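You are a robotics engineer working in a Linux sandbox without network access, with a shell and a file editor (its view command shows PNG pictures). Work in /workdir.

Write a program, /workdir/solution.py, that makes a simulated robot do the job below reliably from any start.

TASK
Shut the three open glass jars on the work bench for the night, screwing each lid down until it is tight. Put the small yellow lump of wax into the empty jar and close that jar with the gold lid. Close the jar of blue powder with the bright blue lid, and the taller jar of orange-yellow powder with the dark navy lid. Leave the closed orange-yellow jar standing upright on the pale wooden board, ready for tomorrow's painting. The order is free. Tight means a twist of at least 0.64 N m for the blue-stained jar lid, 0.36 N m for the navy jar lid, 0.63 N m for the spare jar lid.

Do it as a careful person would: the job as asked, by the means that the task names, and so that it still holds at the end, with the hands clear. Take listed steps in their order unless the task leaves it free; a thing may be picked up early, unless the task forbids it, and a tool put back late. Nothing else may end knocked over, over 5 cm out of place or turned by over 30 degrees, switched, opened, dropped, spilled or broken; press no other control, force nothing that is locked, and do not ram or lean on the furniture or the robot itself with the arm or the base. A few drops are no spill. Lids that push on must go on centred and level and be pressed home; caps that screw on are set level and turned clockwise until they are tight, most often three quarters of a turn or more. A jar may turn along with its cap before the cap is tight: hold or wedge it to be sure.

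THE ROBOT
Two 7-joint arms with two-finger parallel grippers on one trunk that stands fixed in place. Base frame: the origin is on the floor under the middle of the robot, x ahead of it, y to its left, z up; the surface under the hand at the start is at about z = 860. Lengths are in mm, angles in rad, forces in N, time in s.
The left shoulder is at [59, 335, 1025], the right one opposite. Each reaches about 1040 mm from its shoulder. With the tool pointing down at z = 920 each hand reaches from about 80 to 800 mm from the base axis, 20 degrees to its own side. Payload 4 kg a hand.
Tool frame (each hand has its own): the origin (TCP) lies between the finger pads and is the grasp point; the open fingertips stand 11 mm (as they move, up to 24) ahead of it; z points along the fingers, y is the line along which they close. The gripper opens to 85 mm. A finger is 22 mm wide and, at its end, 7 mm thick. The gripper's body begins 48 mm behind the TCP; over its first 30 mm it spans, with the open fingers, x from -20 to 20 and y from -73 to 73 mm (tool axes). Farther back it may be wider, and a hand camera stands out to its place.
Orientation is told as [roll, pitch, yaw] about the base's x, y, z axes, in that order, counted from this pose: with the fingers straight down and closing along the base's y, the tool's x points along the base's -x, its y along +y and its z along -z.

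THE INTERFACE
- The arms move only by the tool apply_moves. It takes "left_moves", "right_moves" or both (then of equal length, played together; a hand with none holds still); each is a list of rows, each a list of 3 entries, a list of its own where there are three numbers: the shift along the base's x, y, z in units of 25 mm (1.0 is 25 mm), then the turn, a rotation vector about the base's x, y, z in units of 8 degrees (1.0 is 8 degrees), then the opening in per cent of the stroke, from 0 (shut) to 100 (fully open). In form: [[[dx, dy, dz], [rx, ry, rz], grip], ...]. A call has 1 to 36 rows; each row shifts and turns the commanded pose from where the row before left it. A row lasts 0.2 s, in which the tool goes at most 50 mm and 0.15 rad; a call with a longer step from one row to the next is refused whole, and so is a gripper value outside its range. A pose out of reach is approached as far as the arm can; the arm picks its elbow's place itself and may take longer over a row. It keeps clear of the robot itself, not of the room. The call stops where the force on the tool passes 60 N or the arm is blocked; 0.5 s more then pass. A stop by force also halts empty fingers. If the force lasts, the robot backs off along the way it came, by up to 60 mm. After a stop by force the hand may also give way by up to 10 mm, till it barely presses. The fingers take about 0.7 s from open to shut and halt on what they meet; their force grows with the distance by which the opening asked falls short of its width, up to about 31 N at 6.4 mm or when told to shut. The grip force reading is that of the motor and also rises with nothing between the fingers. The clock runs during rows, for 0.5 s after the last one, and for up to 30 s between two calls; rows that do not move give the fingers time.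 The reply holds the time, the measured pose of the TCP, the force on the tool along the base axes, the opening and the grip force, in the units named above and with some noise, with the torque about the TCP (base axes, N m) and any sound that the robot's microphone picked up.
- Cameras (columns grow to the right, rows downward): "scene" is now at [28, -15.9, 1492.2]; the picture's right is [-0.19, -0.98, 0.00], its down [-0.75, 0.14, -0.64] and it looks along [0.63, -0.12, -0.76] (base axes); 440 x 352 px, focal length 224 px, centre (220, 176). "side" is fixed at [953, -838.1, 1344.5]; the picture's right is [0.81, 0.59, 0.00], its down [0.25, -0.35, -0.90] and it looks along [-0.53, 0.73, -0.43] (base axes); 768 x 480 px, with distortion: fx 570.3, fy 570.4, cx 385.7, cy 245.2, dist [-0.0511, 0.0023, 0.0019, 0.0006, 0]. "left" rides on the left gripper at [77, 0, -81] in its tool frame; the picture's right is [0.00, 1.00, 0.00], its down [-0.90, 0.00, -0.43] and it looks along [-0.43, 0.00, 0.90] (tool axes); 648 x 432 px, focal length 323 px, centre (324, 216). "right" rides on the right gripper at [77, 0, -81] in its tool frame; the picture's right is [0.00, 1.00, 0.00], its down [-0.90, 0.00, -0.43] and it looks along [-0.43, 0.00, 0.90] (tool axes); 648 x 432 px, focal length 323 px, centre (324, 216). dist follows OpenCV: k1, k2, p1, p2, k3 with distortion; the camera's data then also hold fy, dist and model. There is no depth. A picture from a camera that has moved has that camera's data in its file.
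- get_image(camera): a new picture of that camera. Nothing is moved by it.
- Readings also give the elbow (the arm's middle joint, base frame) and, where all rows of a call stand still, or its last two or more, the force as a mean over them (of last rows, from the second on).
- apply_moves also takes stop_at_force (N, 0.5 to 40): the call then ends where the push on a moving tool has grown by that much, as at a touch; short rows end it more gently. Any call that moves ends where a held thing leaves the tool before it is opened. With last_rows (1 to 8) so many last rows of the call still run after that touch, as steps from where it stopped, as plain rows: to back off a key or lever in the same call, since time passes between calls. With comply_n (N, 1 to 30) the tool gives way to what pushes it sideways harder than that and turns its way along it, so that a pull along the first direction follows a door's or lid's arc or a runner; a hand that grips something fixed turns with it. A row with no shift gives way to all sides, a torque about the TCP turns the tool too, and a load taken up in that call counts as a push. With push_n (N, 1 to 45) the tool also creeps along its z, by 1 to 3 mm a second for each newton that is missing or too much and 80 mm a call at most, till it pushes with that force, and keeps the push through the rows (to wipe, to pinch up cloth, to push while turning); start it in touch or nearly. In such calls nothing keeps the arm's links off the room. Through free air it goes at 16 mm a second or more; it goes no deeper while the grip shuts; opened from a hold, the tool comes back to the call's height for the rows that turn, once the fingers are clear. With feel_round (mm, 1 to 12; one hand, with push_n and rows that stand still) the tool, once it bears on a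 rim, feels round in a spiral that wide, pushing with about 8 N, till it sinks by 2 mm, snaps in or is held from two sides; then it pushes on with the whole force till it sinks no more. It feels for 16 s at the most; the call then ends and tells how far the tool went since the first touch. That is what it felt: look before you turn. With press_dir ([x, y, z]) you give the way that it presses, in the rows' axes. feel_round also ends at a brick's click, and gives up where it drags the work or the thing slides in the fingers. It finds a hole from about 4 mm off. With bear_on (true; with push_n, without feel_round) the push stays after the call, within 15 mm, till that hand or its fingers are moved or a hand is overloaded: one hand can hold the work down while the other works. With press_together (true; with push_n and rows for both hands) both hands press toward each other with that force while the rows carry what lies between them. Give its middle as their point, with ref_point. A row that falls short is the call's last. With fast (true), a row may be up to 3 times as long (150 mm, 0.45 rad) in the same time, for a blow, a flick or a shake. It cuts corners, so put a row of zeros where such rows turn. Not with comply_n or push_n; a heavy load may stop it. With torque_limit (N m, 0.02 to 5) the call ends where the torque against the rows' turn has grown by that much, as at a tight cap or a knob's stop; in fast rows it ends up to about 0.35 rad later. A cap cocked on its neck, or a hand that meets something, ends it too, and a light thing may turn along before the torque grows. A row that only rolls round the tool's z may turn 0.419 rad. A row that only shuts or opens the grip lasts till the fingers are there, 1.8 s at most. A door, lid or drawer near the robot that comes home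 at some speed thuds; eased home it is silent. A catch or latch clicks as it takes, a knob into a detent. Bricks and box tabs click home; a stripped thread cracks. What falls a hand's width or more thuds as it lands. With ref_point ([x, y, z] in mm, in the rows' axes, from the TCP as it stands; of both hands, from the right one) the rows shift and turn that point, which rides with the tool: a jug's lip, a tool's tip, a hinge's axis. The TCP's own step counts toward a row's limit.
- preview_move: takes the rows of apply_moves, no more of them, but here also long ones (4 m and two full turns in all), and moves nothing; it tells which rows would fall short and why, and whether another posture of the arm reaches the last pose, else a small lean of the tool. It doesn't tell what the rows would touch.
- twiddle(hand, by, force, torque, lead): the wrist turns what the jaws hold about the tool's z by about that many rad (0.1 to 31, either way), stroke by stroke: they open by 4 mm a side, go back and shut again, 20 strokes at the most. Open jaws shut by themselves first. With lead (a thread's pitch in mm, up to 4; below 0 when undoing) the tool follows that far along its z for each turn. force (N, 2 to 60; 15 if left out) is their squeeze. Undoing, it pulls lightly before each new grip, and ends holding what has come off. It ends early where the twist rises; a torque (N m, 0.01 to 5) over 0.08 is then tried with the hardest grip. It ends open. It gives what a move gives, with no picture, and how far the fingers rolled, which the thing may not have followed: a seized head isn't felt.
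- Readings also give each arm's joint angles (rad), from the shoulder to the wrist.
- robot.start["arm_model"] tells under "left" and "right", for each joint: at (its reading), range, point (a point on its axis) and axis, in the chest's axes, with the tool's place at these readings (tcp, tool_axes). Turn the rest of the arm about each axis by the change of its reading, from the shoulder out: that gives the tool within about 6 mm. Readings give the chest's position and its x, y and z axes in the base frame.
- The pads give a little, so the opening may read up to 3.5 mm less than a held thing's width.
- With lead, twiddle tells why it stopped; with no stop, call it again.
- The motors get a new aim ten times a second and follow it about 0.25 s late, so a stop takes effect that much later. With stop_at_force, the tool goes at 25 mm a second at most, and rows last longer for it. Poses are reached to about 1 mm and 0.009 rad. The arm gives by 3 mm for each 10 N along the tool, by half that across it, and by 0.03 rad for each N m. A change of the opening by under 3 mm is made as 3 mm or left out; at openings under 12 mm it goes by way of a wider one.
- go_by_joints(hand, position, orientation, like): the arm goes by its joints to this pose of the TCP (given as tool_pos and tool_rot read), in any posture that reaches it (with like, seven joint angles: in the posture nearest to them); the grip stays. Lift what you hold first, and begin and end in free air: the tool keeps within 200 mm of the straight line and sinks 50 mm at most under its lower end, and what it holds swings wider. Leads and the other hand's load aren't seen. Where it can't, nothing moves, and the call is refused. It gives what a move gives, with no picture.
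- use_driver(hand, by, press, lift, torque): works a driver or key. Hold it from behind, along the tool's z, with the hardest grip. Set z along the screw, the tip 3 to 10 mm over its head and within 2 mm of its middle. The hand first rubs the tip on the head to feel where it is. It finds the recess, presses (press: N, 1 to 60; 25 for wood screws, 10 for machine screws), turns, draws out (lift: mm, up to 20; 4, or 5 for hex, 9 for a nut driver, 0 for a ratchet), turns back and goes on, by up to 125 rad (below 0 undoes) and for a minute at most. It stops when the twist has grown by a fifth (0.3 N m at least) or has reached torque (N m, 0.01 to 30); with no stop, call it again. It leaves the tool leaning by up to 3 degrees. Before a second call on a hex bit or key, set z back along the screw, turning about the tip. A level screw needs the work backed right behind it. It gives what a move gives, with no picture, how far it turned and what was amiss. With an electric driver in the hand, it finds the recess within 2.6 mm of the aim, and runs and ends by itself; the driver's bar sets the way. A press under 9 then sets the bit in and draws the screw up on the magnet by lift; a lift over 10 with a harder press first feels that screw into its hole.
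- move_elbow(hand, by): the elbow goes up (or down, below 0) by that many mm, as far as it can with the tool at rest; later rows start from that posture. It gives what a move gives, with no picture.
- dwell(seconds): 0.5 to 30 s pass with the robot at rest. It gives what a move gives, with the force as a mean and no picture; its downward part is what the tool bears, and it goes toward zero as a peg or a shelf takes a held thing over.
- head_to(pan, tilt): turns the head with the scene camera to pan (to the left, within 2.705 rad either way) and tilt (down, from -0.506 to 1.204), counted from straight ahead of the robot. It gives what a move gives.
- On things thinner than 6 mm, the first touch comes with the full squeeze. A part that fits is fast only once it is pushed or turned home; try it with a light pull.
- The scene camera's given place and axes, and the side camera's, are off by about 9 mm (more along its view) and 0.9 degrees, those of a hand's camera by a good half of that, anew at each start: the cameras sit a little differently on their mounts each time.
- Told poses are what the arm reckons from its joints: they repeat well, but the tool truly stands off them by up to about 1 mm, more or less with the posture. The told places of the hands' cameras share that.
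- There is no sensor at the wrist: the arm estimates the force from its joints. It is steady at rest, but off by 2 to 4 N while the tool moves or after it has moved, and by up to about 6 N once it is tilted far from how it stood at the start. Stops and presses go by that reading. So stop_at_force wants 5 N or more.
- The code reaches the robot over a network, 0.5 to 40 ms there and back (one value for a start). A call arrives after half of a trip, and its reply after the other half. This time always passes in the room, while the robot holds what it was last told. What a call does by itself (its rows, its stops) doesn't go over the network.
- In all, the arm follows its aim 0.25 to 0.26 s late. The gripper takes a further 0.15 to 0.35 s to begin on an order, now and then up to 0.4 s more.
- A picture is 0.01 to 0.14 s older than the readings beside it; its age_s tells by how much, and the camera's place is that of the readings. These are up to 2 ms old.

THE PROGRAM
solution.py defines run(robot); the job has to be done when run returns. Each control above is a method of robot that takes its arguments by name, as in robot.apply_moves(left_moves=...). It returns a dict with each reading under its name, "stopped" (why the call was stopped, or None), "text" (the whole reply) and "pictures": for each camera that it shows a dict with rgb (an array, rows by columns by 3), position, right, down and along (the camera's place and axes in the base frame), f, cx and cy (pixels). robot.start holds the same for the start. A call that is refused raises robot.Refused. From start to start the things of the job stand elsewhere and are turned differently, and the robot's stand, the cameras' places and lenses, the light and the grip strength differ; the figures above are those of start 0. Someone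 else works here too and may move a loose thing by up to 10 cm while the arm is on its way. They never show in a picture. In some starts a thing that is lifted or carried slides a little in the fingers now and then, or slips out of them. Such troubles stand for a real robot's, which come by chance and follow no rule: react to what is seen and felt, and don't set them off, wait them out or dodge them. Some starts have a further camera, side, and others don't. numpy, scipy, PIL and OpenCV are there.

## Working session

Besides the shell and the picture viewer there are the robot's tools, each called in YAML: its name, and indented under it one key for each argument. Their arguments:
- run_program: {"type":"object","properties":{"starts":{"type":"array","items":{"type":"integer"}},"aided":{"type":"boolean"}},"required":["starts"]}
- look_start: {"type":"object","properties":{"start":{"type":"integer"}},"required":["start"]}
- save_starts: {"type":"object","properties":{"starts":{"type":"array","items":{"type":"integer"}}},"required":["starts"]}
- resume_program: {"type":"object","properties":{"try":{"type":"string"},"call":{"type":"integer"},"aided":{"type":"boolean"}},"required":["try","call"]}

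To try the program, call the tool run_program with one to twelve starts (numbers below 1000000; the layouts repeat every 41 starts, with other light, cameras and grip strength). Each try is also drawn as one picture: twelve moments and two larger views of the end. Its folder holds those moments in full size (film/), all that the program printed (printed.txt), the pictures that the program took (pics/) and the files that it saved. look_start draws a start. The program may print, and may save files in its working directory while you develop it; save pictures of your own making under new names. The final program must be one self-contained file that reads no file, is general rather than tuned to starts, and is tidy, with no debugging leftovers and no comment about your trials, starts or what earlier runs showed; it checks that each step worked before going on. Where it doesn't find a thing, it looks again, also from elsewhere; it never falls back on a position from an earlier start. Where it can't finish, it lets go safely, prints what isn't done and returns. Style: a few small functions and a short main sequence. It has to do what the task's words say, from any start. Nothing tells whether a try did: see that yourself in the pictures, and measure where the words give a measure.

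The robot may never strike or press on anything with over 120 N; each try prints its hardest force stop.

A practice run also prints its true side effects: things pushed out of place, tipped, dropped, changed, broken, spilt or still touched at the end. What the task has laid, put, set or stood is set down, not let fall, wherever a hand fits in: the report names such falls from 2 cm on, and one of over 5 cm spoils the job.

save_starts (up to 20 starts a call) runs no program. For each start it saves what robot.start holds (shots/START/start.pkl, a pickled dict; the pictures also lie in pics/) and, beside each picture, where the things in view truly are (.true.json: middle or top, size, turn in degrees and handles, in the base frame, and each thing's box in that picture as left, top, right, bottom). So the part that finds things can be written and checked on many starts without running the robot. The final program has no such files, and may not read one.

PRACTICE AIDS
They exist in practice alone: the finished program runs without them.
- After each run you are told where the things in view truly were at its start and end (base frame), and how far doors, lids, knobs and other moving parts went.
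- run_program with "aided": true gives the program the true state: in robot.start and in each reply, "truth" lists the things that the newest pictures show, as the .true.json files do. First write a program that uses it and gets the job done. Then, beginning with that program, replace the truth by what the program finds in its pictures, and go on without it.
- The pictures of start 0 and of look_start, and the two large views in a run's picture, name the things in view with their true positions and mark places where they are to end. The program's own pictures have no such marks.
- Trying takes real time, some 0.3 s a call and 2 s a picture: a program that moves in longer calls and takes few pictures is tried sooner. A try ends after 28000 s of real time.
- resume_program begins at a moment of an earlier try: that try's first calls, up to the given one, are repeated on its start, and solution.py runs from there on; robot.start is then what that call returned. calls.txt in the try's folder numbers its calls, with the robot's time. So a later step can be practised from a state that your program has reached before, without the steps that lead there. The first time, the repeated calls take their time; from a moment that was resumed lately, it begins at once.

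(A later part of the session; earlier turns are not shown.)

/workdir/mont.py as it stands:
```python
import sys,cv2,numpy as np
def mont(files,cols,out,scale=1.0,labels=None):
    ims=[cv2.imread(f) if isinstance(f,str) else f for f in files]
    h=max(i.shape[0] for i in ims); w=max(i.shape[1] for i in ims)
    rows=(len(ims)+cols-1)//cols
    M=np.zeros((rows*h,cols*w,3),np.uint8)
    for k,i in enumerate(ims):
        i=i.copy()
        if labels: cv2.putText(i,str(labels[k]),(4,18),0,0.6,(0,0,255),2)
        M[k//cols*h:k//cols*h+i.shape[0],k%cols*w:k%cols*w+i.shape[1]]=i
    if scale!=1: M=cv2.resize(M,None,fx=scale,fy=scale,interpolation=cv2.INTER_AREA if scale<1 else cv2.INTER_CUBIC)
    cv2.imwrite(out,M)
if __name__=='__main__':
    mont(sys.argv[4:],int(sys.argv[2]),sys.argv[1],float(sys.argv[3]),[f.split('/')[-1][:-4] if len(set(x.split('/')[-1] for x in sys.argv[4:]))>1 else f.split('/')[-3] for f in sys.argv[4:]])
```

```bash
cd /workdir && cat src/c_see.py src/d_plan.py
```

```text
# ---------------------------------------------------------------- seeing

class Camera:
    def __init__(self, picture, mount):
        told = np.array([picture['right'], picture['down'], picture['along']]).T
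        lens = np.array([[picture['f'], 0, picture['cx'] - 0.5], [0, picture['f'], picture['cy'] - 0.5], [0, 0, 1]])
        self.focal = picture['f']
        self.place = picture['position'] + told @ mount[:3]
        self.matrix = lens @ (told @ Rotation.from_rotvec(mount[3:]).as_matrix()).T

    def project(self, points):
        seen = (points - self.place) @ self.matrix.T
        return seen[..., :2] / seen[..., 2:]

    def cast(self, pixels, z):
        rays = np.c_[pixels, np.ones(len(pixels))] @ np.linalg.inv(self.matrix).T
        return self.place + rays * (z - self.place[2]) / rays[:, 2:]

    def flatten(self, image, corner, size, cell, z):
        """The image as it lies on the level plane at z, indexed by y and x."""
        plane = np.c_[[cell, 0, 0], [0, cell, 0], np.r_[corner, z] - self.place]
        shape = tuple(int(length / cell) for length in size)
        flat = cv2.warpPerspective(image, self.matrix @ plane, shape, flags=cv2.INTER_LINEAR | cv2.WARP_INVERSE_MAP)
        depth = self.matrix[2] @ plane
        flat[np.add.outer(depth[1] * np.arange(shape[1]), depth[0] * np.arange(shape[0])) + depth[2] < 20] = 0
        return flat


class View(Camera):
    """A hand camera's picture, with the bench taken as white."""

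    def __init__(self, picture, mount):
        super().__init__(picture, mount)
        rgb = cv2.GaussianBlur(picture['rgb'].astype('f4'), (0, 0), 0.8)
        sample = rgb[::4, ::4].reshape(-1, 3)
        rgb /= np.median(sample[sample.min(1) > 0.75 * np.percentile(sample.min(1), 90)], 0)
        self.hsv = cv2.cvtColor(rgb, cv2.COLOR_RGB2HSV)
        self.shade = np.log(rgb.mean(2) + 0.1)
        self.bench = bare_bench(rgb, self.shade)

    def shows(self, colour):
        return cv2.inRange(self.hsv, *colour).astype('f4') / 255


def bare_bench(rgb, shade):
    """The largest pale, even stretch of a picture, with its specks."""
    smooth = cv2.GaussianBlur(shade, (0, 0), 1)
    slope = np.hypot(*np.gradient(smooth))
    pale = ((rgb.min(2) > 0.45) & (np.ptp(rgb, axis=2) < 0.16) & (slope < 0.018)).astype('u1')
    _, labels, stats, _ = cv2.connectedComponentsWithStats(cv2.morphologyEx(pale, cv2.MORPH_OPEN, np.ones((5, 5))), connectivity=4)
    rest = labels != 1 + np.argmax(np.r_[stats[1:, 4], 0])
    _, labels, stats, _ = cv2.connectedComponentsWithStats(rest.astype('u1'))
    return (~rest | (stats[labels, 4] < 60)).astype('u1')


def match_specks(views, cell=1.25, half=14, reach=18):
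    """Pixels in which two views show the same speck of the bench."""
    flats = []
    for view in views:
        specks = view.shade - cv2.GaussianBlur(view.shade, (0, 0), 4)
        bare = view.flatten(view.bench, MAP_CORNER, MAP_SIZE, cell, BENCH)
        bare = cv2.erode(bare, np.ones((2 * (half + reach) + 1,) * 2), borderValue=0)
        flats.append((view.flatten(specks, MAP_CORNER, MAP_SIZE, cell, BENCH), bare))
    for i, j in itertools.combinations(range(len(views)), 2):
        corners = cv2.goodFeaturesToTrack(np.tanh(20 * flats[i][0]), 120, 0.01, 14, mask=flats[i][1] & flats[j][1], blockSize=7)
        found = []
        for corner in [] if corners is None else corners[:, 0]:
            patch = cv2.getRectSubPix(flats[i][0], (2 * half + 1,) * 2, corner)
            area = cv2.getRectSubPix(flats[j][0], (2 * (half + reach) + 1,) * 2, corner)
            likeness, place = peak(cv2.matchTemplate(area, patch, cv2.TM_CCOEFF_NORMED))
            if likeness > 0.6:
                found.append([corner, corner + place - reach])
        if found:
            points = np.insert(MAP_CORNER + cell * np.array(found), 2, BENCH, axis=2)
            yield i, j, views[i].project(points[:, 0]), views[j].project(points[:, 1])


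def peak(score):
    """The highest value of a map and its column and row, to a fraction of a cell."""
    _, best, _, place = cv2.minMaxLoc(score)
    near = cv2.getRectSubPix(score, (3, 3), place)
    lines = np.array([near[1], near[:, 1]])
    return best, place + (lines[:, 2] - lines[:, 0]) / (2 * (2 * best - lines[:, 0] - lines[:, 2]) + 1e-9)


def calibrate(pictures, mount):
    """Finds how a camera sits on its hand: the bench's specks must agree from all sides."""
    scale = np.array([1, 1, 1, 0.002, 0.002, 0.002])

    def misfit(guess):
        cameras = [Camera(picture, guess * scale) for picture in pictures]
        gaps = [(cameras[i].cast(a, BENCH) - cameras[j].cast(b, BENCH))[:, :2].ravel() for i, j, a, b in matches]
        return np.concatenate(gaps + [guess / 20])

    for slack in (3, 0.7):
        matches = list(match_specks([View(picture, mount) for picture in pictures]))
        mount = scale * least_squares(misfit, mount / scale, loss='cauchy', f_scale=slack).x
    return mount


def carve(views):
    """Heights above the bench that nothing exceeds, since the bench was seen past them."""
    solid, heights = True, 0
    for z in np.arange(0, 280, MAP_CELL[2]):
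        solid &= ~np.any([view.flatten(view.bench, MAP_CORNER, MAP_SIZE, MAP_CELL[0], BENCH + z) for view in views], 0)
        heights = heights + MAP_CELL[2] * solid
    beyond_edge = np.maximum.accumulate(heights == 0, axis=1)
    return (heights * beyond_edge).T, beyond_edge.T


def seen_from_all(views, flats, area, z):
    """The mean of the views' flattened images, each place counted only where it is in the picture."""
    count = sum(view.flatten(np.ones_like(view.shade), *area, z) for view in views)
    return sum(flats) / np.maximum(count, min(len(views), 2))


def offsets(radius, cell):
    steps = cell * np.arange(-int(radius / cell) - 1, int(radius / cell) + 2)
    return steps + 1j * steps[:, None]


def colour_score(views, area, colour, z, radius, margin=0):
    """For each place: how much of a level disc there has the colour, less how much of its margin."""
    flat = seen_from_all(views, [view.flatten(view.shows(colour), *area, z) for view in views], area, z)
    span = np.abs(offsets(radius + margin, area[2]))
    disc, around = span <= radius, (span > radius) & (span <= radius + margin)
    return cv2.filter2D(flat, -1, disc / disc.sum() - around / max(around.sum(), 1))


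def circle_score(views, area, z, radius):
    """For each place: how well edges run along a level circle about it."""
    cell, edges = area[2], []
    for view in views:
        pixel = np.linalg.norm(view.place - np.r_[area[0] + area[1] / 2, z]) / view.focal
        dy, dx = np.gradient(view.flatten(view.shade, *area, z), cell / max(pixel, cell))
        edges.append((dx + 1j * dy) ** 2 / (dx ** 2 + dy ** 2 + 0.02 ** 2))
    flat, span = seen_from_all(views, edges, area, z), offsets(radius + 3, cell)
    ring = np.exp(-((np.abs(span) - radius) / max(0.7, cell)) ** 2)
    ring = ring / ring.sum() * np.exp(2j * np.angle(span))
    return cv2.filter2D(flat.real.astype('f4'), -1, ring.real) + cv2.filter2D(flat.imag.astype('f4'), -1, ring.imag)


def likeness(thing, views, area, foot):
    """For each place of the area (corner, size, cell): how well the thing fits there, from 0 to 1."""
    if not isinstance(thing, Jar):
        return colour_score(views, area, thing.colour, foot + thing.height / 2, thing.radius, 6 + thing.radius ** 2 / 150)
    top = foot + thing.height
    if thing.capped:
        return likeness(thing.lid, views, area, top - 7)
    neck = thing.lid.radius - 3.7
    rims = [circle_score(views, area, top - 0.5, neck), circle_score(views, area, top - 14, neck - 3.7)]
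    inside = colour_score(views, area, thing.colour, foot + thing.filled, 22)
    return np.sqrt(np.maximum(rims[0], 0) * np.maximum(rims[1], 0)) * (0.5 + np.minimum(2 * inside, 1))


def locate(thing, views, middle, reach, cell, others=()):
    """The best place for the thing within reach of the middle, and how well it fits there."""
    half = np.add(reach, thing.radius + 40) * np.ones(2)
    area = middle[:2] - half, 2 * half, cell
    score = likeness(thing, views, area, middle[2])
    places = area[0] + cell * np.stack(np.indices(score.shape)[::-1], -1)
    allowed = (np.abs(places - middle[:2]) <= reach).all(-1)
    for other in others:
        allowed &= distance(places, other.pos) > 0.8 * (thing.radius + other.radius)
    best, place = peak(np.where(allowed, score, 0).astype('f4'))
    return np.r_[area[0] + cell * place, middle[2]], best


def lid_outline(lid, view, guess):
    """The middle of a lid's lower edge and its lean in degrees, from its outline in a close view."""
    shape = np.vstack([circle(lid.radius - inset, z, 180) for inset, z in ((0, 0), (0, 7.5), (0.8, 9.3), (2.5, 10))])
    outward, colour = circle(1, 0, 60)[:, :2], view.shows(lid.colour)

    def outline(fit):
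        pixels = view.project(fit[:3] + Rotation.from_rotvec([*deg(fit[3:]), 0]).apply(shape))
        return pixels[np.argmax(pixels @ outward.T, 0)]

    fit = np.r_[guess, 0, 0]
    for reach in (40, 15, 8):
        steps, edge = np.arange(-reach, reach + 1), outline(fit)
        across = cv2.remap(colour, (edge[:, None] + steps[:, None] * outward[:, None]).astype('f4'), None, cv2.INTER_LINEAR)
        drop = cv2.filter2D(across, -1, np.array([[1, 1, 1, 1, 0, -1, -1, -1, -1]]) / 4, borderType=cv2.BORDER_REPLICATE)
        wanted, weight = (edge * outward).sum(1) + steps[drop.argmax(1)], drop.max(1) > 0.6
        misfit = lambda fit: np.r_[weight * ((outline(fit) * outward).sum(1) - wanted), 0.05 * (fit[:3] - guess), 0.1 * fit[3:]]
        fit = least_squares(misfit, fit, loss='soft_l1' if reach > 20 else 'cauchy', f_scale=1.5, x_scale=1, diff_step=None).x
    agree = (weight & (np.abs(misfit(fit)[:len(outward)]) < 2.5)).mean()
    return fit[:3], fit[3:], agree


# ---------------------------------------------------------------- the bench, and ways across it

class Scene:
    """The arms, the things of the job and a map of everything else."""

    def __init__(self, robot):
        readings = dict(robot.start)
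        self.arms = self.left, self.right = [Arm(robot, side, readings) for side in ('left', 'right')]
        self.wax = Thing('wax', 8.5, 10, WAX_YELLOW)
        self.board = Thing('board', 70, 18, WOOD)
        self.jars = self.tall, self.blue, self.empty = (
            Jar('orange-yellow jar', 33.5, 116, ORANGE, lid=Thing('navy lid', 32, 10, NAVY), filled=80, tight=0.36),
            Jar('blue jar', 33.5, 86, BLUE, lid=Thing('bright blue lid', 31, 10, BLUE), filled=35, tight=0.64),
            Jar('empty jar', 33.5, 86, GREY, lid=Thing('gold lid', 31, 10, GOLD), tight=0.63))
        self.loose = [self.board, self.wax, *(jar.lid for jar in self.jars), *self.jars]
        self.room = self.on_bench = None

    def survey(self):
        """Looks the bench over from all stations, finds the things and maps the rest."""
        views = []
        self.right.park()
        for arm in self.arms:
            pictures = []
            for station in arm.stations:
                arm.travel(station)
                pictures.append(arm.picture())
            arm.park()
            arm.mount = calibrate(pictures, arm.mount)
            views += [View(picture, arm.mount) for picture in pictures]
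        heights, self.on_bench = carve(views)
        cells = MAP_CORNER + MAP_CELL[:2] * np.stack(np.indices(heights.shape), -1)
        for thing in self.loose:
            thing.pos = self.find(thing, views)
            if thing.pos is not None:
                heights[distance(cells, thing.pos) < thing.radius + 12] = 0
        free = heights[..., None] <= np.arange(0, 280, MAP_CELL[2])
        self.room = distance_transform_edt(free, sampling=MAP_CELL).astype('f4') - MAP_CELL[0] / 2

    def clearance(self, points, radii, ignore=(), other=None):
        """The least room between these spheres and the clutter, the things and the other hand."""
        cell = np.rint((points - np.r_[MAP_CORNER, BENCH + MAP_CELL[2] / 2]) / MAP_CELL).astype(int)
        room = self.room[tuple(np.moveaxis(np.clip(cell, 0, np.array(self.room.shape) - 1), -1, 0))]
        for thing in self.loose:
            if thing not in ignore and thing.pos is not None:
                beside, over = distance(points, thing.pos) - thing.radius, points[..., 2] - thing.pos[2] - thing.height
                room = np.minimum(room, np.hypot(np.maximum(beside, 0), np.maximum(over, 0)))
        if other is not None:
            for middle, radius in zip(*hand_spheres(other, OPEN)):
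                room = np.minimum(room, np.linalg.norm(points - middle, axis=-1) - radius)
        return (room - radii).min(-1)

    def cost(self, arm, path, gap, ignore, load=None, other=None):
        """How tight and awkward these paths of a hand are; load: points carried along with the tool."""
        other = self.arms[arm is self.left].pose() if other is None else other
        room = self.clearance(*hand_spheres(path, gap), ignore, other)
        if load is not None:
            room = np.minimum(room, self.clearance(path[..., None, :3] + load, 1, ignore, other))
        risk = np.exp(-room / 10)
        return 2 * risk.max(-1) + risk.mean(-1) + arm.strain(path)

    def approach_cost(self, arm, pose, gap, *ignore):
        return self.cost(arm, way(above(pose), pose), gap, ignore)

    def plan_carry(self, jar, goal):
        """The arm and grasp that serve best both where a jar stands and where it is to go."""
        heading, tilt = deg(np.meshgrid(np.arange(-140, 141, 10), [0, 15, 30, 42, 54, 65])).reshape(2, -1)
        grasps = [jar_grasp(jar, pos, heading, tilt) for pos in (jar.pos, goal)]
        costs = [sum(self.approach_cost(arm, grasp, OPEN, jar) for grasp in grasps) + 0.3 * tilt for arm in self.arms]
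        side, best = cheapest(np.array(costs), f'take the {jar.name}')
        return self.arms[side], grasps[0][best]

    def plan_route(self, arm, goal, *ignore):
        """Poses that bring the hand's load to just over the goal, low but clear of everything."""
        start, routes = arm.pose(), []
        aside = np.cross(goal[:3] - start[:3], [0, 0, 1]) / max(distance(start, goal), 1)
        for lift, share, detour in itertools.product((25, 55, 100, 145), (0.15, 0.5, 0.85), range(-150, 151, 50)):
            route = np.array([start, shifted(start + share * (goal - start), *aside * detour), goal])
            route[:, 2] = max(start[2], goal[2]) + lift
            routes.append(route)
        routes = np.array(routes)
        path = way(routes[:, :2], routes[:, 1:], 20).reshape(len(routes), -1, 5)
        load = arm.load.outline() + arm.load.pos - start[:3]
        effort = routes[:, 0, 2] / 150 + distance(routes[:, :2], routes[:, 1:]).sum(1) / 400
        costs = self.cost(arm, path, arm.read('finger_gap'), (arm.load, *ignore), load) + effort - effort.min()
        return routes[cheapest(costs, f'carry the {arm.load.name}')]

    def closing_cost(self, jar, spot, heading):
        """How well a jar at spot can be held from this heading and closed from above."""
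        hold, turn = jar_grasp(jar, spot, heading, deg(77)), poses(spot + [0, 0, jar.height + 6], heading, 0)
        turning = np.concatenate([way(shifted(turn, heading=0.85), shifted(turn, heading=-0.85), 5),
                                  way(turn, shifted(turn, z=45), 2)], -2)
        middles, radii = hand_spheres(hold, OPEN)
        lid_covered = np.exp(-((distance(middles, jar.lid.pos) - radii).min(-1) - 70) / 15) * (not jar.capped)
        near_trunk = np.exp(-(middles[..., 0].min(-1) - 170) / 30)
        return (self.cost(self.right, way(above(hold), hold), OPEN, [jar], other=self.left.stations[0]) + lid_covered + near_trunk
                + self.cost(self.left, turning, OPEN, [jar, jar.lid], other=self.right.stations[0]))

    def plan_spot(self, jar):
        """Where to close a jar: where it stands, or else on a free part of the bench nearby."""
        grid = itertools.product(range(340, 681, 20), range(90, 291, 20), [BENCH])
        spots = np.array([jar.pos, *grid])
        costs = self.closing_cost(jar, spots[:, None], HOLD_HEADINGS).min(1)
        room = self.clearance(spots[:, None] + jar.outline(), 1, [jar])
        on_bench = self.on_bench[tuple(((spots[:, :2] - [90, 0] - MAP_CORNER) / MAP_CELL[:2]).astype(int).T)]
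        moving = 0.8 + distance(spots, jar.pos) / 600 + 3 * np.exp(-room / 12) + np.where(on_bench, 0, np.inf)
        costs[1:] += moving[1:]
        if jar is self.empty and self.wax in self.loose:
            farthest = [np.maximum(distance(spots, arm.shoulder), distance(self.wax.pos, arm.shoulder)) for arm in self.arms]
            costs += np.exp((np.min(farthest, 0) - 625) / 10)
        return spots[cheapest(costs, f'close the {jar.name}')]


def cheapest(costs, purpose):
    if not costs.min() < 12:
        raise Failed(f'there is no room to {purpose}')
    return np.unravel_index(np.argmin(costs), costs.shape)
```

```bash
cd /workdir && cat src/e_job.py src/z_truth.py src/y_fake.py; cat ds.py ev.py
```

```text
# ---------------------------------------------------------------- the steps of the job

def approach(scene, arm, thing, pose, opening=OPEN):
    """Brings the open fingers to the pose, checking on the way that the thing is still there."""
    planned = thing.pos
    scene.arms[arm is scene.left].park() if thing not in [jar.lid for jar in scene.jars] else None
    arm.travel(above(pose))
    for back in (None, 70):
        if back:
            start = above(pose)
            arm.reach(pose + (start - pose) * min(1, back / (start - pose)[2]))
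        seen = scene.spot(thing, arm)
        pose = shifted(pose, *(thing.pos - seen)[:2])
        if distance(thing.pos, planned) > 15:
            raise Failed(f'the {thing.name} is not where it was')
    if opening != arm.opening:
        arm.jaws(opening)
    arm.reach(pose, step=5, stop_at_force=10)
    return pose


def grip(arm, thing, narrowest, widest):
    if not narrowest < arm.jaws(0) < widest:
        arm.jaws(OPEN)
        raise Failed(f'the fingers missed the {thing.name}')
    arm.load = thing


def bring(scene, arm, goal, *ignore):
    """Carries the hand's load to just over the goal."""
    thing, width = arm.load, arm.read('finger_gap')
    for pose in [*scene.plan_route(arm, goal, *ignore), shifted(goal, z=20)]:
        before = arm.pose()
        try:
            arm.reach(pose, step=22)
        finally:
            thing.pos = thing.pos + (arm.pose() - before)[:3]
        if arm.read('finger_gap') < width - 4:
            raise Failed(f'the {thing.name} slipped out of the fingers')


def let_go(arm):
    """Sets the hand's load down where it is, opens the fingers and takes the hand away."""
    thing, arm.load = arm.load, None
    if thing is not None:
        before = arm.pose()
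        if arm.read('finger_gap') > 4:
            arm.move(shifted(before, z=BENCH - thing.pos[2] - 8), step=3, stop_at_force=6)
        foot = thing.pos[2] + (arm.pose() - before)[2]
        thing.pos = np.r_[thing.pos[:2], BENCH + (18 if 10 < foot - BENCH < 26 else 0)]
    if arm.opening != OPEN:
        arm.jaws(OPEN)
    arm.rise()


def move_jar(scene, jar, goal, *ignore):
    arm, pose = scene.plan_carry(jar, goal)
    approach(scene, arm, jar, pose)
    grip(arm, jar, 64, 70)
    bring(scene, arm, shifted(pose, *(goal - jar.pos)), *ignore)
    let_go(arm)
    scene.spot(jar, arm)


def make_room(scene, jar):
    """Has the jar stand where both hands can work on it."""
    spot = scene.plan_spot(jar)
    if distance(spot, jar.pos) > 5:
        move_jar(scene, jar, spot)


def put_wax_in(scene):
    wax, jar = scene.wax, scene.empty
    make_room(scene, jar)
    headings = deg(np.arange(-140, 141, 10))
    picks = poses(wax.pos + [0, 0, 28], headings, 0)
    drops = poses(jar.pos + [0, 0, jar.height - 9], headings, 0)
    costs = np.array([scene.approach_cost(arm, picks, 30, wax)[:, None] + scene.approach_cost(arm, drops, 20, jar)
                      + 0.2 * np.abs(headings[:, None] - headings) for arm in scene.arms])
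    side, pick, drop = cheapest(costs, 'take the wax')
    arm, pose = scene.arms[side], drops[drop]
    pick = approach(scene, arm, wax, picks[pick], opening=28)
    arm.move(shifted(pick, z=-10), step=1.5, stop_at_force=5)
    arm.move(shifted(arm.pose(), z=0.8))
    arm.jaws(19)
    arm.jaws(13)
    grip(arm, wax, 10, 21)
    bring(scene, arm, shifted(pose, -60 * np.cos(pose[3]), -60 * np.sin(pose[3]), 70))
    seen = scene.spot(jar, arm)
    pose = shifted(pose, *(jar.pos - seen)[:2])
    arm.reach(shifted(pose, z=45))
    arm.reach(shifted(pose, z=36))
    arm.move(pose, step=3, stop_at_force=6)
    arm.load, wax.pos = None, jar.pos + [0, 0, 6]
    arm.jaws(arm.read('finger_gap') + 5)
    arm.jaws(10)
    arm.reach(shifted(pose, z=45), step=10)
    arm.jaws(OPEN)
    arm.reach(shifted(pose, -70 * np.cos(pose[3]), -70 * np.sin(pose[3]), 70))
    scene.spot(wax, arm)
    if distance(wax.pos, jar.pos) > jar.radius:
        raise Failed('the wax is not in the jar')
    scene.loose.remove(wax)


def hold(scene, jar):
    """Holds the jar on the bench with the right hand; gives the hand's heading."""
    make_room(scene, jar)
    heading = HOLD_HEADINGS[cheapest(scene.closing_cost(jar, jar.pos, HOLD_HEADINGS), f'hold the {jar.name}')]
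    approach(scene, scene.right, jar, jar_grasp(jar, jar.pos, heading, deg(77)))
    grip(scene.right, jar, 64, 70)
    return heading


def set_lid_on(scene, jar, heading):
    left, lid = scene.left, jar.lid
    headings = deg(np.arange(-140, 141, 10))
    picks = poses(lid.pos + [0, 0, 19.5], headings, 0)
    costs = scene.approach_cost(left, picks, OPEN, lid) + 0.2 * np.abs(headings - heading)
    pick = approach(scene, left, lid, picks[cheapest(costs, f'take the {lid.name}')])
    left.move(pick)
    grip(left, lid, 2 * lid.radius - 3.5, 2 * lid.radius + 2)
    jar.pos = scene.rim(jar)
    seat = poses(jar.pos + [0, 0, jar.height - 4.7 + 19.5], heading, 0)
    bring(scene, left, seat, jar)
    left.reach(shifted(seat, z=9))
    for _ in range(3):
        middle, lean = scene.lid_pose(lid, left.pose()[:3] - [0, 0, 19.5])
        error = (jar.pos - middle)[:2]
        if np.linalg.norm(error) < 0.6:
            break
        left.play([(np.r_[error, 0], np.zeros(3))])
    left.play([([0, 0, -1.5], np.zeros(3))] * 9, stop_at_force=6)
    middle, lean = scene.lid_pose(lid, jar.pos + [0, 0, jar.height - 4.7])
    left.load, jar.capped = None, True
    scene.loose.remove(lid)
    left.play([(np.zeros(3), [0, 0, -0.08])] * 10, push_n=5)


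def twist(scene):
    return (scene.left.read('torque')[2] - scene.right.read('torque')[2]) / 2


def tighten(scene, jar, heading):
    left = scene.left
    start = poses(np.r_[left.pose()[:2], jar.pos[2] + jar.height + 7], heading + 0.8, 0)
    for _ in range(1):
        left.jaws(2 * jar.lid.radius + 12)
        left.reach(start)
        left.reach(start)
        slack, twists = twist(scene), []
        left.jaws(0)
        for turn in [0.2, 0.15] + [0.06] * 20:
            left.play([(np.zeros(3), [0, 0, -turn / 2])] * 2 + [(np.zeros(3), np.zeros(3))] * 2)
            twists.append(twist(scene) - slack)
            NOTE('tw', round(twists[-1], 2), left.read('finger_gap'), REL(jar))
            if twists[-1] > jar.tight + 0.2 or max(twists[:-3], default=0) >= max(*twists[-3:], jar.tight + 0.08):
                break
    left.jaws(OPEN)
    left.reach(shifted(left.pose(), z=40))
    scene.lid_pose(jar.lid, jar.pos + [0, 0, jar.height - 7])


def close(scene, jar):
    heading = hold(scene, jar)
    set_lid_on(scene, jar, heading)
    tighten(scene, jar, heading)
    scene.left.park()
    let_go(scene.right)


def put_back(scene, jar, home):
    scene.spot(jar, scene.right)
    if distance(jar.pos, home) > 20:
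        move_jar(scene, jar, home)


def put_on_board(scene, jar):
    scene.right.travel(scene.viewpoint(scene.right, scene.board))
    scene.spot(scene.board, scene.right)
    move_jar(scene, jar, scene.board.pos + [0, 0, scene.board.height], scene.board)


def attempt(scene, step, *arguments):
    """Runs a step, and after a failure frees the hands and starts it anew."""
    for _ in range(2):
        try:
            step(scene, *arguments)
            return True
        except (Failed, scene.left.robot.Refused) as trouble:
            print(f'{step.__name__}: {trouble}')
            for arm in scene.arms:
                let_go(arm)
    return False


def run(robot):
    scene = Scene(robot)
    scene.survey()
    homes = {jar: jar.pos for jar in scene.jars}
    attempt(scene, close, scene.tall) and attempt(scene, put_on_board, scene.tall)
    attempt(scene, put_wax_in) and attempt(scene, close, scene.empty) and attempt(scene, put_back, scene.empty, homes[scene.empty])
    attempt(scene, close, scene.blue) and attempt(scene, put_back, scene.blue, homes[scene.blue])
    for arm in scene.arms:
        arm.park()


# ======== dev hooks
import pickle, json, time
TN = {'wax': 'wax lump', 'board': 'birch painting panel', 'orange-yellow jar': 'ochre pigment jar', 'blue jar': 'blue pigment jar', 'empty jar': 'spare jar', 'navy lid': 'navy jar lid', 'bright blue lid': 'blue-stained jar lid', 'gold lid': 'spare jar lid'}
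TR = {}; LOG = open('log.txt', 'w'); SHOTS = []; TAG = ['survey']; CLOCK = [0]
def NOTE(*a): print(f'{CLOCK[0]:6.1f}', *a, file=LOG, flush=True)
def _truth(reply):
    for t in reply.get('truth', []) or []:
        o = TR.get(t['name'])
        if o and t['name'] in TN.values() and np.linalg.norm(np.subtract(o['centre'], t['centre'])) > 3:
            NOTE('   ~', t['name'], o['centre'], '->', t['centre'], t.get('yaw'), t.get('tilt'))
        TR[t['name']] = t
def REL(jar):
    if TN[jar.name] not in TR: return None
    j, l = TR[TN[jar.name]], TR[TN[jar.lid.name]]
    return (j['yaw'] - l['yaw']) % 360, j['yaw'], l['centre'], l.get('tilt'), j['centre']
_call = Arm.call
def call(self, control, **a):
    r = _call(self, control, **a); CLOCK[0] = r['time']
    extra = [x[:160] for x in r['text'].split('\n') if x and not x.startswith(('left', 'right', 'chest', 'head', 'time', 'stopped'))]
    NOTE(self.side[0], control[:5], len(a.get(self.side + '_moves', [])), self.pose()[:3].round(1).tolist(), np.degrees(self.pose()[3:]).round().tolist(), 'gap', self.read('finger_gap'), 'F', self.read('wrist_force').tolist(), 'q', self.read('joint angles').round(1).tolist(), (r['stopped'] or '')[:90], *extra)
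    _truth(r); return r
Arm.call = call
def picture(self):
    r = self.robot.get_image(camera=self.side); _truth(r); p = dict(r['pictures'][self.side])
    q = {k: v for k, v in p.items() if k != 'rgb'}
    SHOTS.append(dict(tag=TAG[0], side=self.side, pic=q, mount=self.mount.copy(), truth={n: TR[n] for n in TN.values() if n in TR}, pose=self.pose(), gap=self.read('finger_gap'), t=CLOCK[0]))
    pickle.dump(SHOTS, open('shots.pkl', 'wb')); return p
Arm.picture = picture
def tpos(thing):
    t = TR[TN[thing.name]]; return np.r_[t['centre'][:2], t['centre'][2] - thing.height / 2]
_run = run
def run(robot):
    _truth(robot.start); _run(robot)
def find(self, thing, views): return np.r_[tpos(thing)[:2], BENCH]
def spot(self, thing, arm):
    TAG[0] = 'spot ' + thing.name + (' capped' if getattr(thing, 'capped', 0) else ''); arm.picture(); old = thing.pos; thing.pos = np.r_[tpos(thing)[:2], old[2]]; return old
def rim(self, jar):
    TAG[0] = 'rim ' + jar.name; self.right.picture(); return tpos(jar)
def lid_pose(self, lid, guess):
    TAG[0] = 'lid ' + lid.name; self.right.picture(); NOTE('lid', tpos(lid), TR[TN[lid.name]].get('tilt')); return tpos(lid) * [0, 0, 1] + np.r_[[j for j in self.jars if j.lid is lid][0].pos[:2], 0], 0
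def viewpoint(self, arm, thing):
    h = np.arctan2(*(thing.pos - arm.shoulder)[1::-1]); return poses(np.r_[thing.pos[:2] - 110 * np.array([np.cos(h), np.sin(h)]), TRAVEL + 40], h, deg(40))
Scene.find, Scene.spot, Scene.rim, Scene.lid_pose, Scene.viewpoint = find, spot, rim, lid_pose, viewpoint
import os,time,sys,glob,pickle,json,cv2,numpy as np
from mont import mont
import types
def build(parts=('a_head','b_arm','c_see','d_plan','e_job')):
    m=types.ModuleType('S'); sys.modules['S']=m
    exec(compile(''.join(open(f'/workdir/src/{p}.py').read() for p in parts),'S','exec'),m.__dict__); return m
S=build()
TN = {'wax': 'wax lump', 'board': 'birch painting panel', 'orange-yellow jar': 'ochre pigment jar', 'blue jar': 'blue pigment jar', 'empty jar': 'spare jar', 'navy lid': 'navy jar lid', 'bright blue lid': 'blue-stained jar lid', 'gold lid': 'spare jar lid'}
HT={'wax':10,'board':18,'orange-yellow jar':116,'blue jar':86,'empty jar':86}
def shots(run):
    L=pickle.load(open(f'{run}/shots.pkl','rb'))
    F=sorted(f for f in glob.glob(f'{run}/pics/*.png') if not os.path.basename(f).startswith('000_'))
    if len(F)!=len(L): print('count',run,len(F),len(L))
    last={s['side']:s['mount'] for s in L}
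    for s,f in zip(L,F):
        s['file']=f; s['run']=run
        if s['tag']=='survey': s['mount']=last[s['side']]
    return L[:len(F)]
def pic(s): return dict(s['pic'],rgb=cv2.imread(s['file'])[...,::-1].copy())
def view(s): return S.View(pic(s),s['mount'])
def tp(s,name):
    t=s['truth'][TN[name]]; return np.r_[t['centre'][:2],t['centre'][2]-HT.get(name,10)/2]
def scene():
    class R: start=pickle.load(open('/workdir/shots/0/start.pkl','rb'))
    return S.Scene(R)
from ds import *
A=[s for r in sys.argv[2:] for s in shots(r)]
sc=scene(); T={t.name:t for t in sc.loose}; mode=sys.argv[1]
if 's' in mode:
  R={}
  for s in A:
    if not s['tag'].startswith('spot'): continue
    name=s['tag'][5:].replace(' capped',''); th=T[name]
    if isinstance(th,S.Jar): th.capped='capped' in s['tag']
    p=tp(s,name); v=view(s); t=time.time()
    q,b=S.locate(th,[v],p,10,1)
    o=S.Thing('',5 if name!='board' else 0,0,0,p); r0=th.radius
    class O: pos=p; radius=(15 if name!='board' else 50)/.8-th.radius
    q2,b2=S.locate(th,[v],p,140,1,[O]); t=time.time()-t
    R.setdefault(s['tag'],[]).append((b,b2,np.linalg.norm(q-p),S.distance(q2,p),s['file'],t))
  for k,r in R.items():
    a=np.array([x[:4] for x in r]); print(k,len(r),'true min/med',a[:,0].min().round(2),np.median(a[:,0]).round(2),'other max',a[:,1].max().round(2),'margin',(a[:,0]-a[:,1]).min().round(2),'err med/max',np.median(a[:,2]).round(1),a[:,2].max().round(1),'t',round(r[0][5],2))
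    for x in r:
        if x[0]-x[1]<.15 or x[2]>(3 if 'board' not in k else 9) or x[0]<.5: print('     ',np.round(x[:4],2),x[4])
if 'v' in mode:
  for run in sys.argv[2:]:
    L=[s for s in A if s['run']==run and s['tag']=='survey'][:14]; V=[view(s) for s in L]; o=run[5:]; t=time.time()
    for th in sc.loose:
        if isinstance(th,S.Jar): th.capped=False
        p=tp(L[-1],th.name); p[2]=860; mid=np.array([640,-40,860.])
        q,b=S.locate(th,V,p,10,1.5)
        class O: pos=p; radius=(15 if th.name!='board' else 50)/.8-th.radius
        q2,b2=S.locate(th,V,mid,np.array([440,540]),1.5,[O])
        o+=f' | {th.name[:6]} {b:.2f} e{np.linalg.norm(q-p):.1f} {b2:.2f}'+(f'@{q2[0]:.0f},{q2[1]:.0f}' if b2>b-.25 else '')
    print(o,round(time.time()-t))
if 'l' in mode:
  for s in A:
    if s['tag'].startswith('rim'):
        th=T[s['tag'][4:]]; th.capped=False; p=tp(s,th.name); p[2]=860; v=view(s); q,b=S.locate(th,[v],p+[1.3,-.9,0],7,.25); h=s['pose'][3]; M=np.array([[np.cos(h),np.sin(h)],[-np.sin(h),np.cos(h)]])
        e0=q-p; print(s['file'][5:],th.name,'rim',(M@e0[:2]).round(1),round(b,2))
    if s['tag'].startswith('lid'):
        th=T[s['tag'][4:]]; p=tp(s,th.name); q,l,a=S.lid_outline(th,view(s),p+[2,-2,1]); e=q-p
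        print('      lid',(M@e[:2]).round(1),e[2].round(1),'diff',(M@(e-e0)[:2]).round(1),'lean',(M@l).round(1),s['truth'][TN[th.name]]['tilt'],'agree',a.round(2))
```

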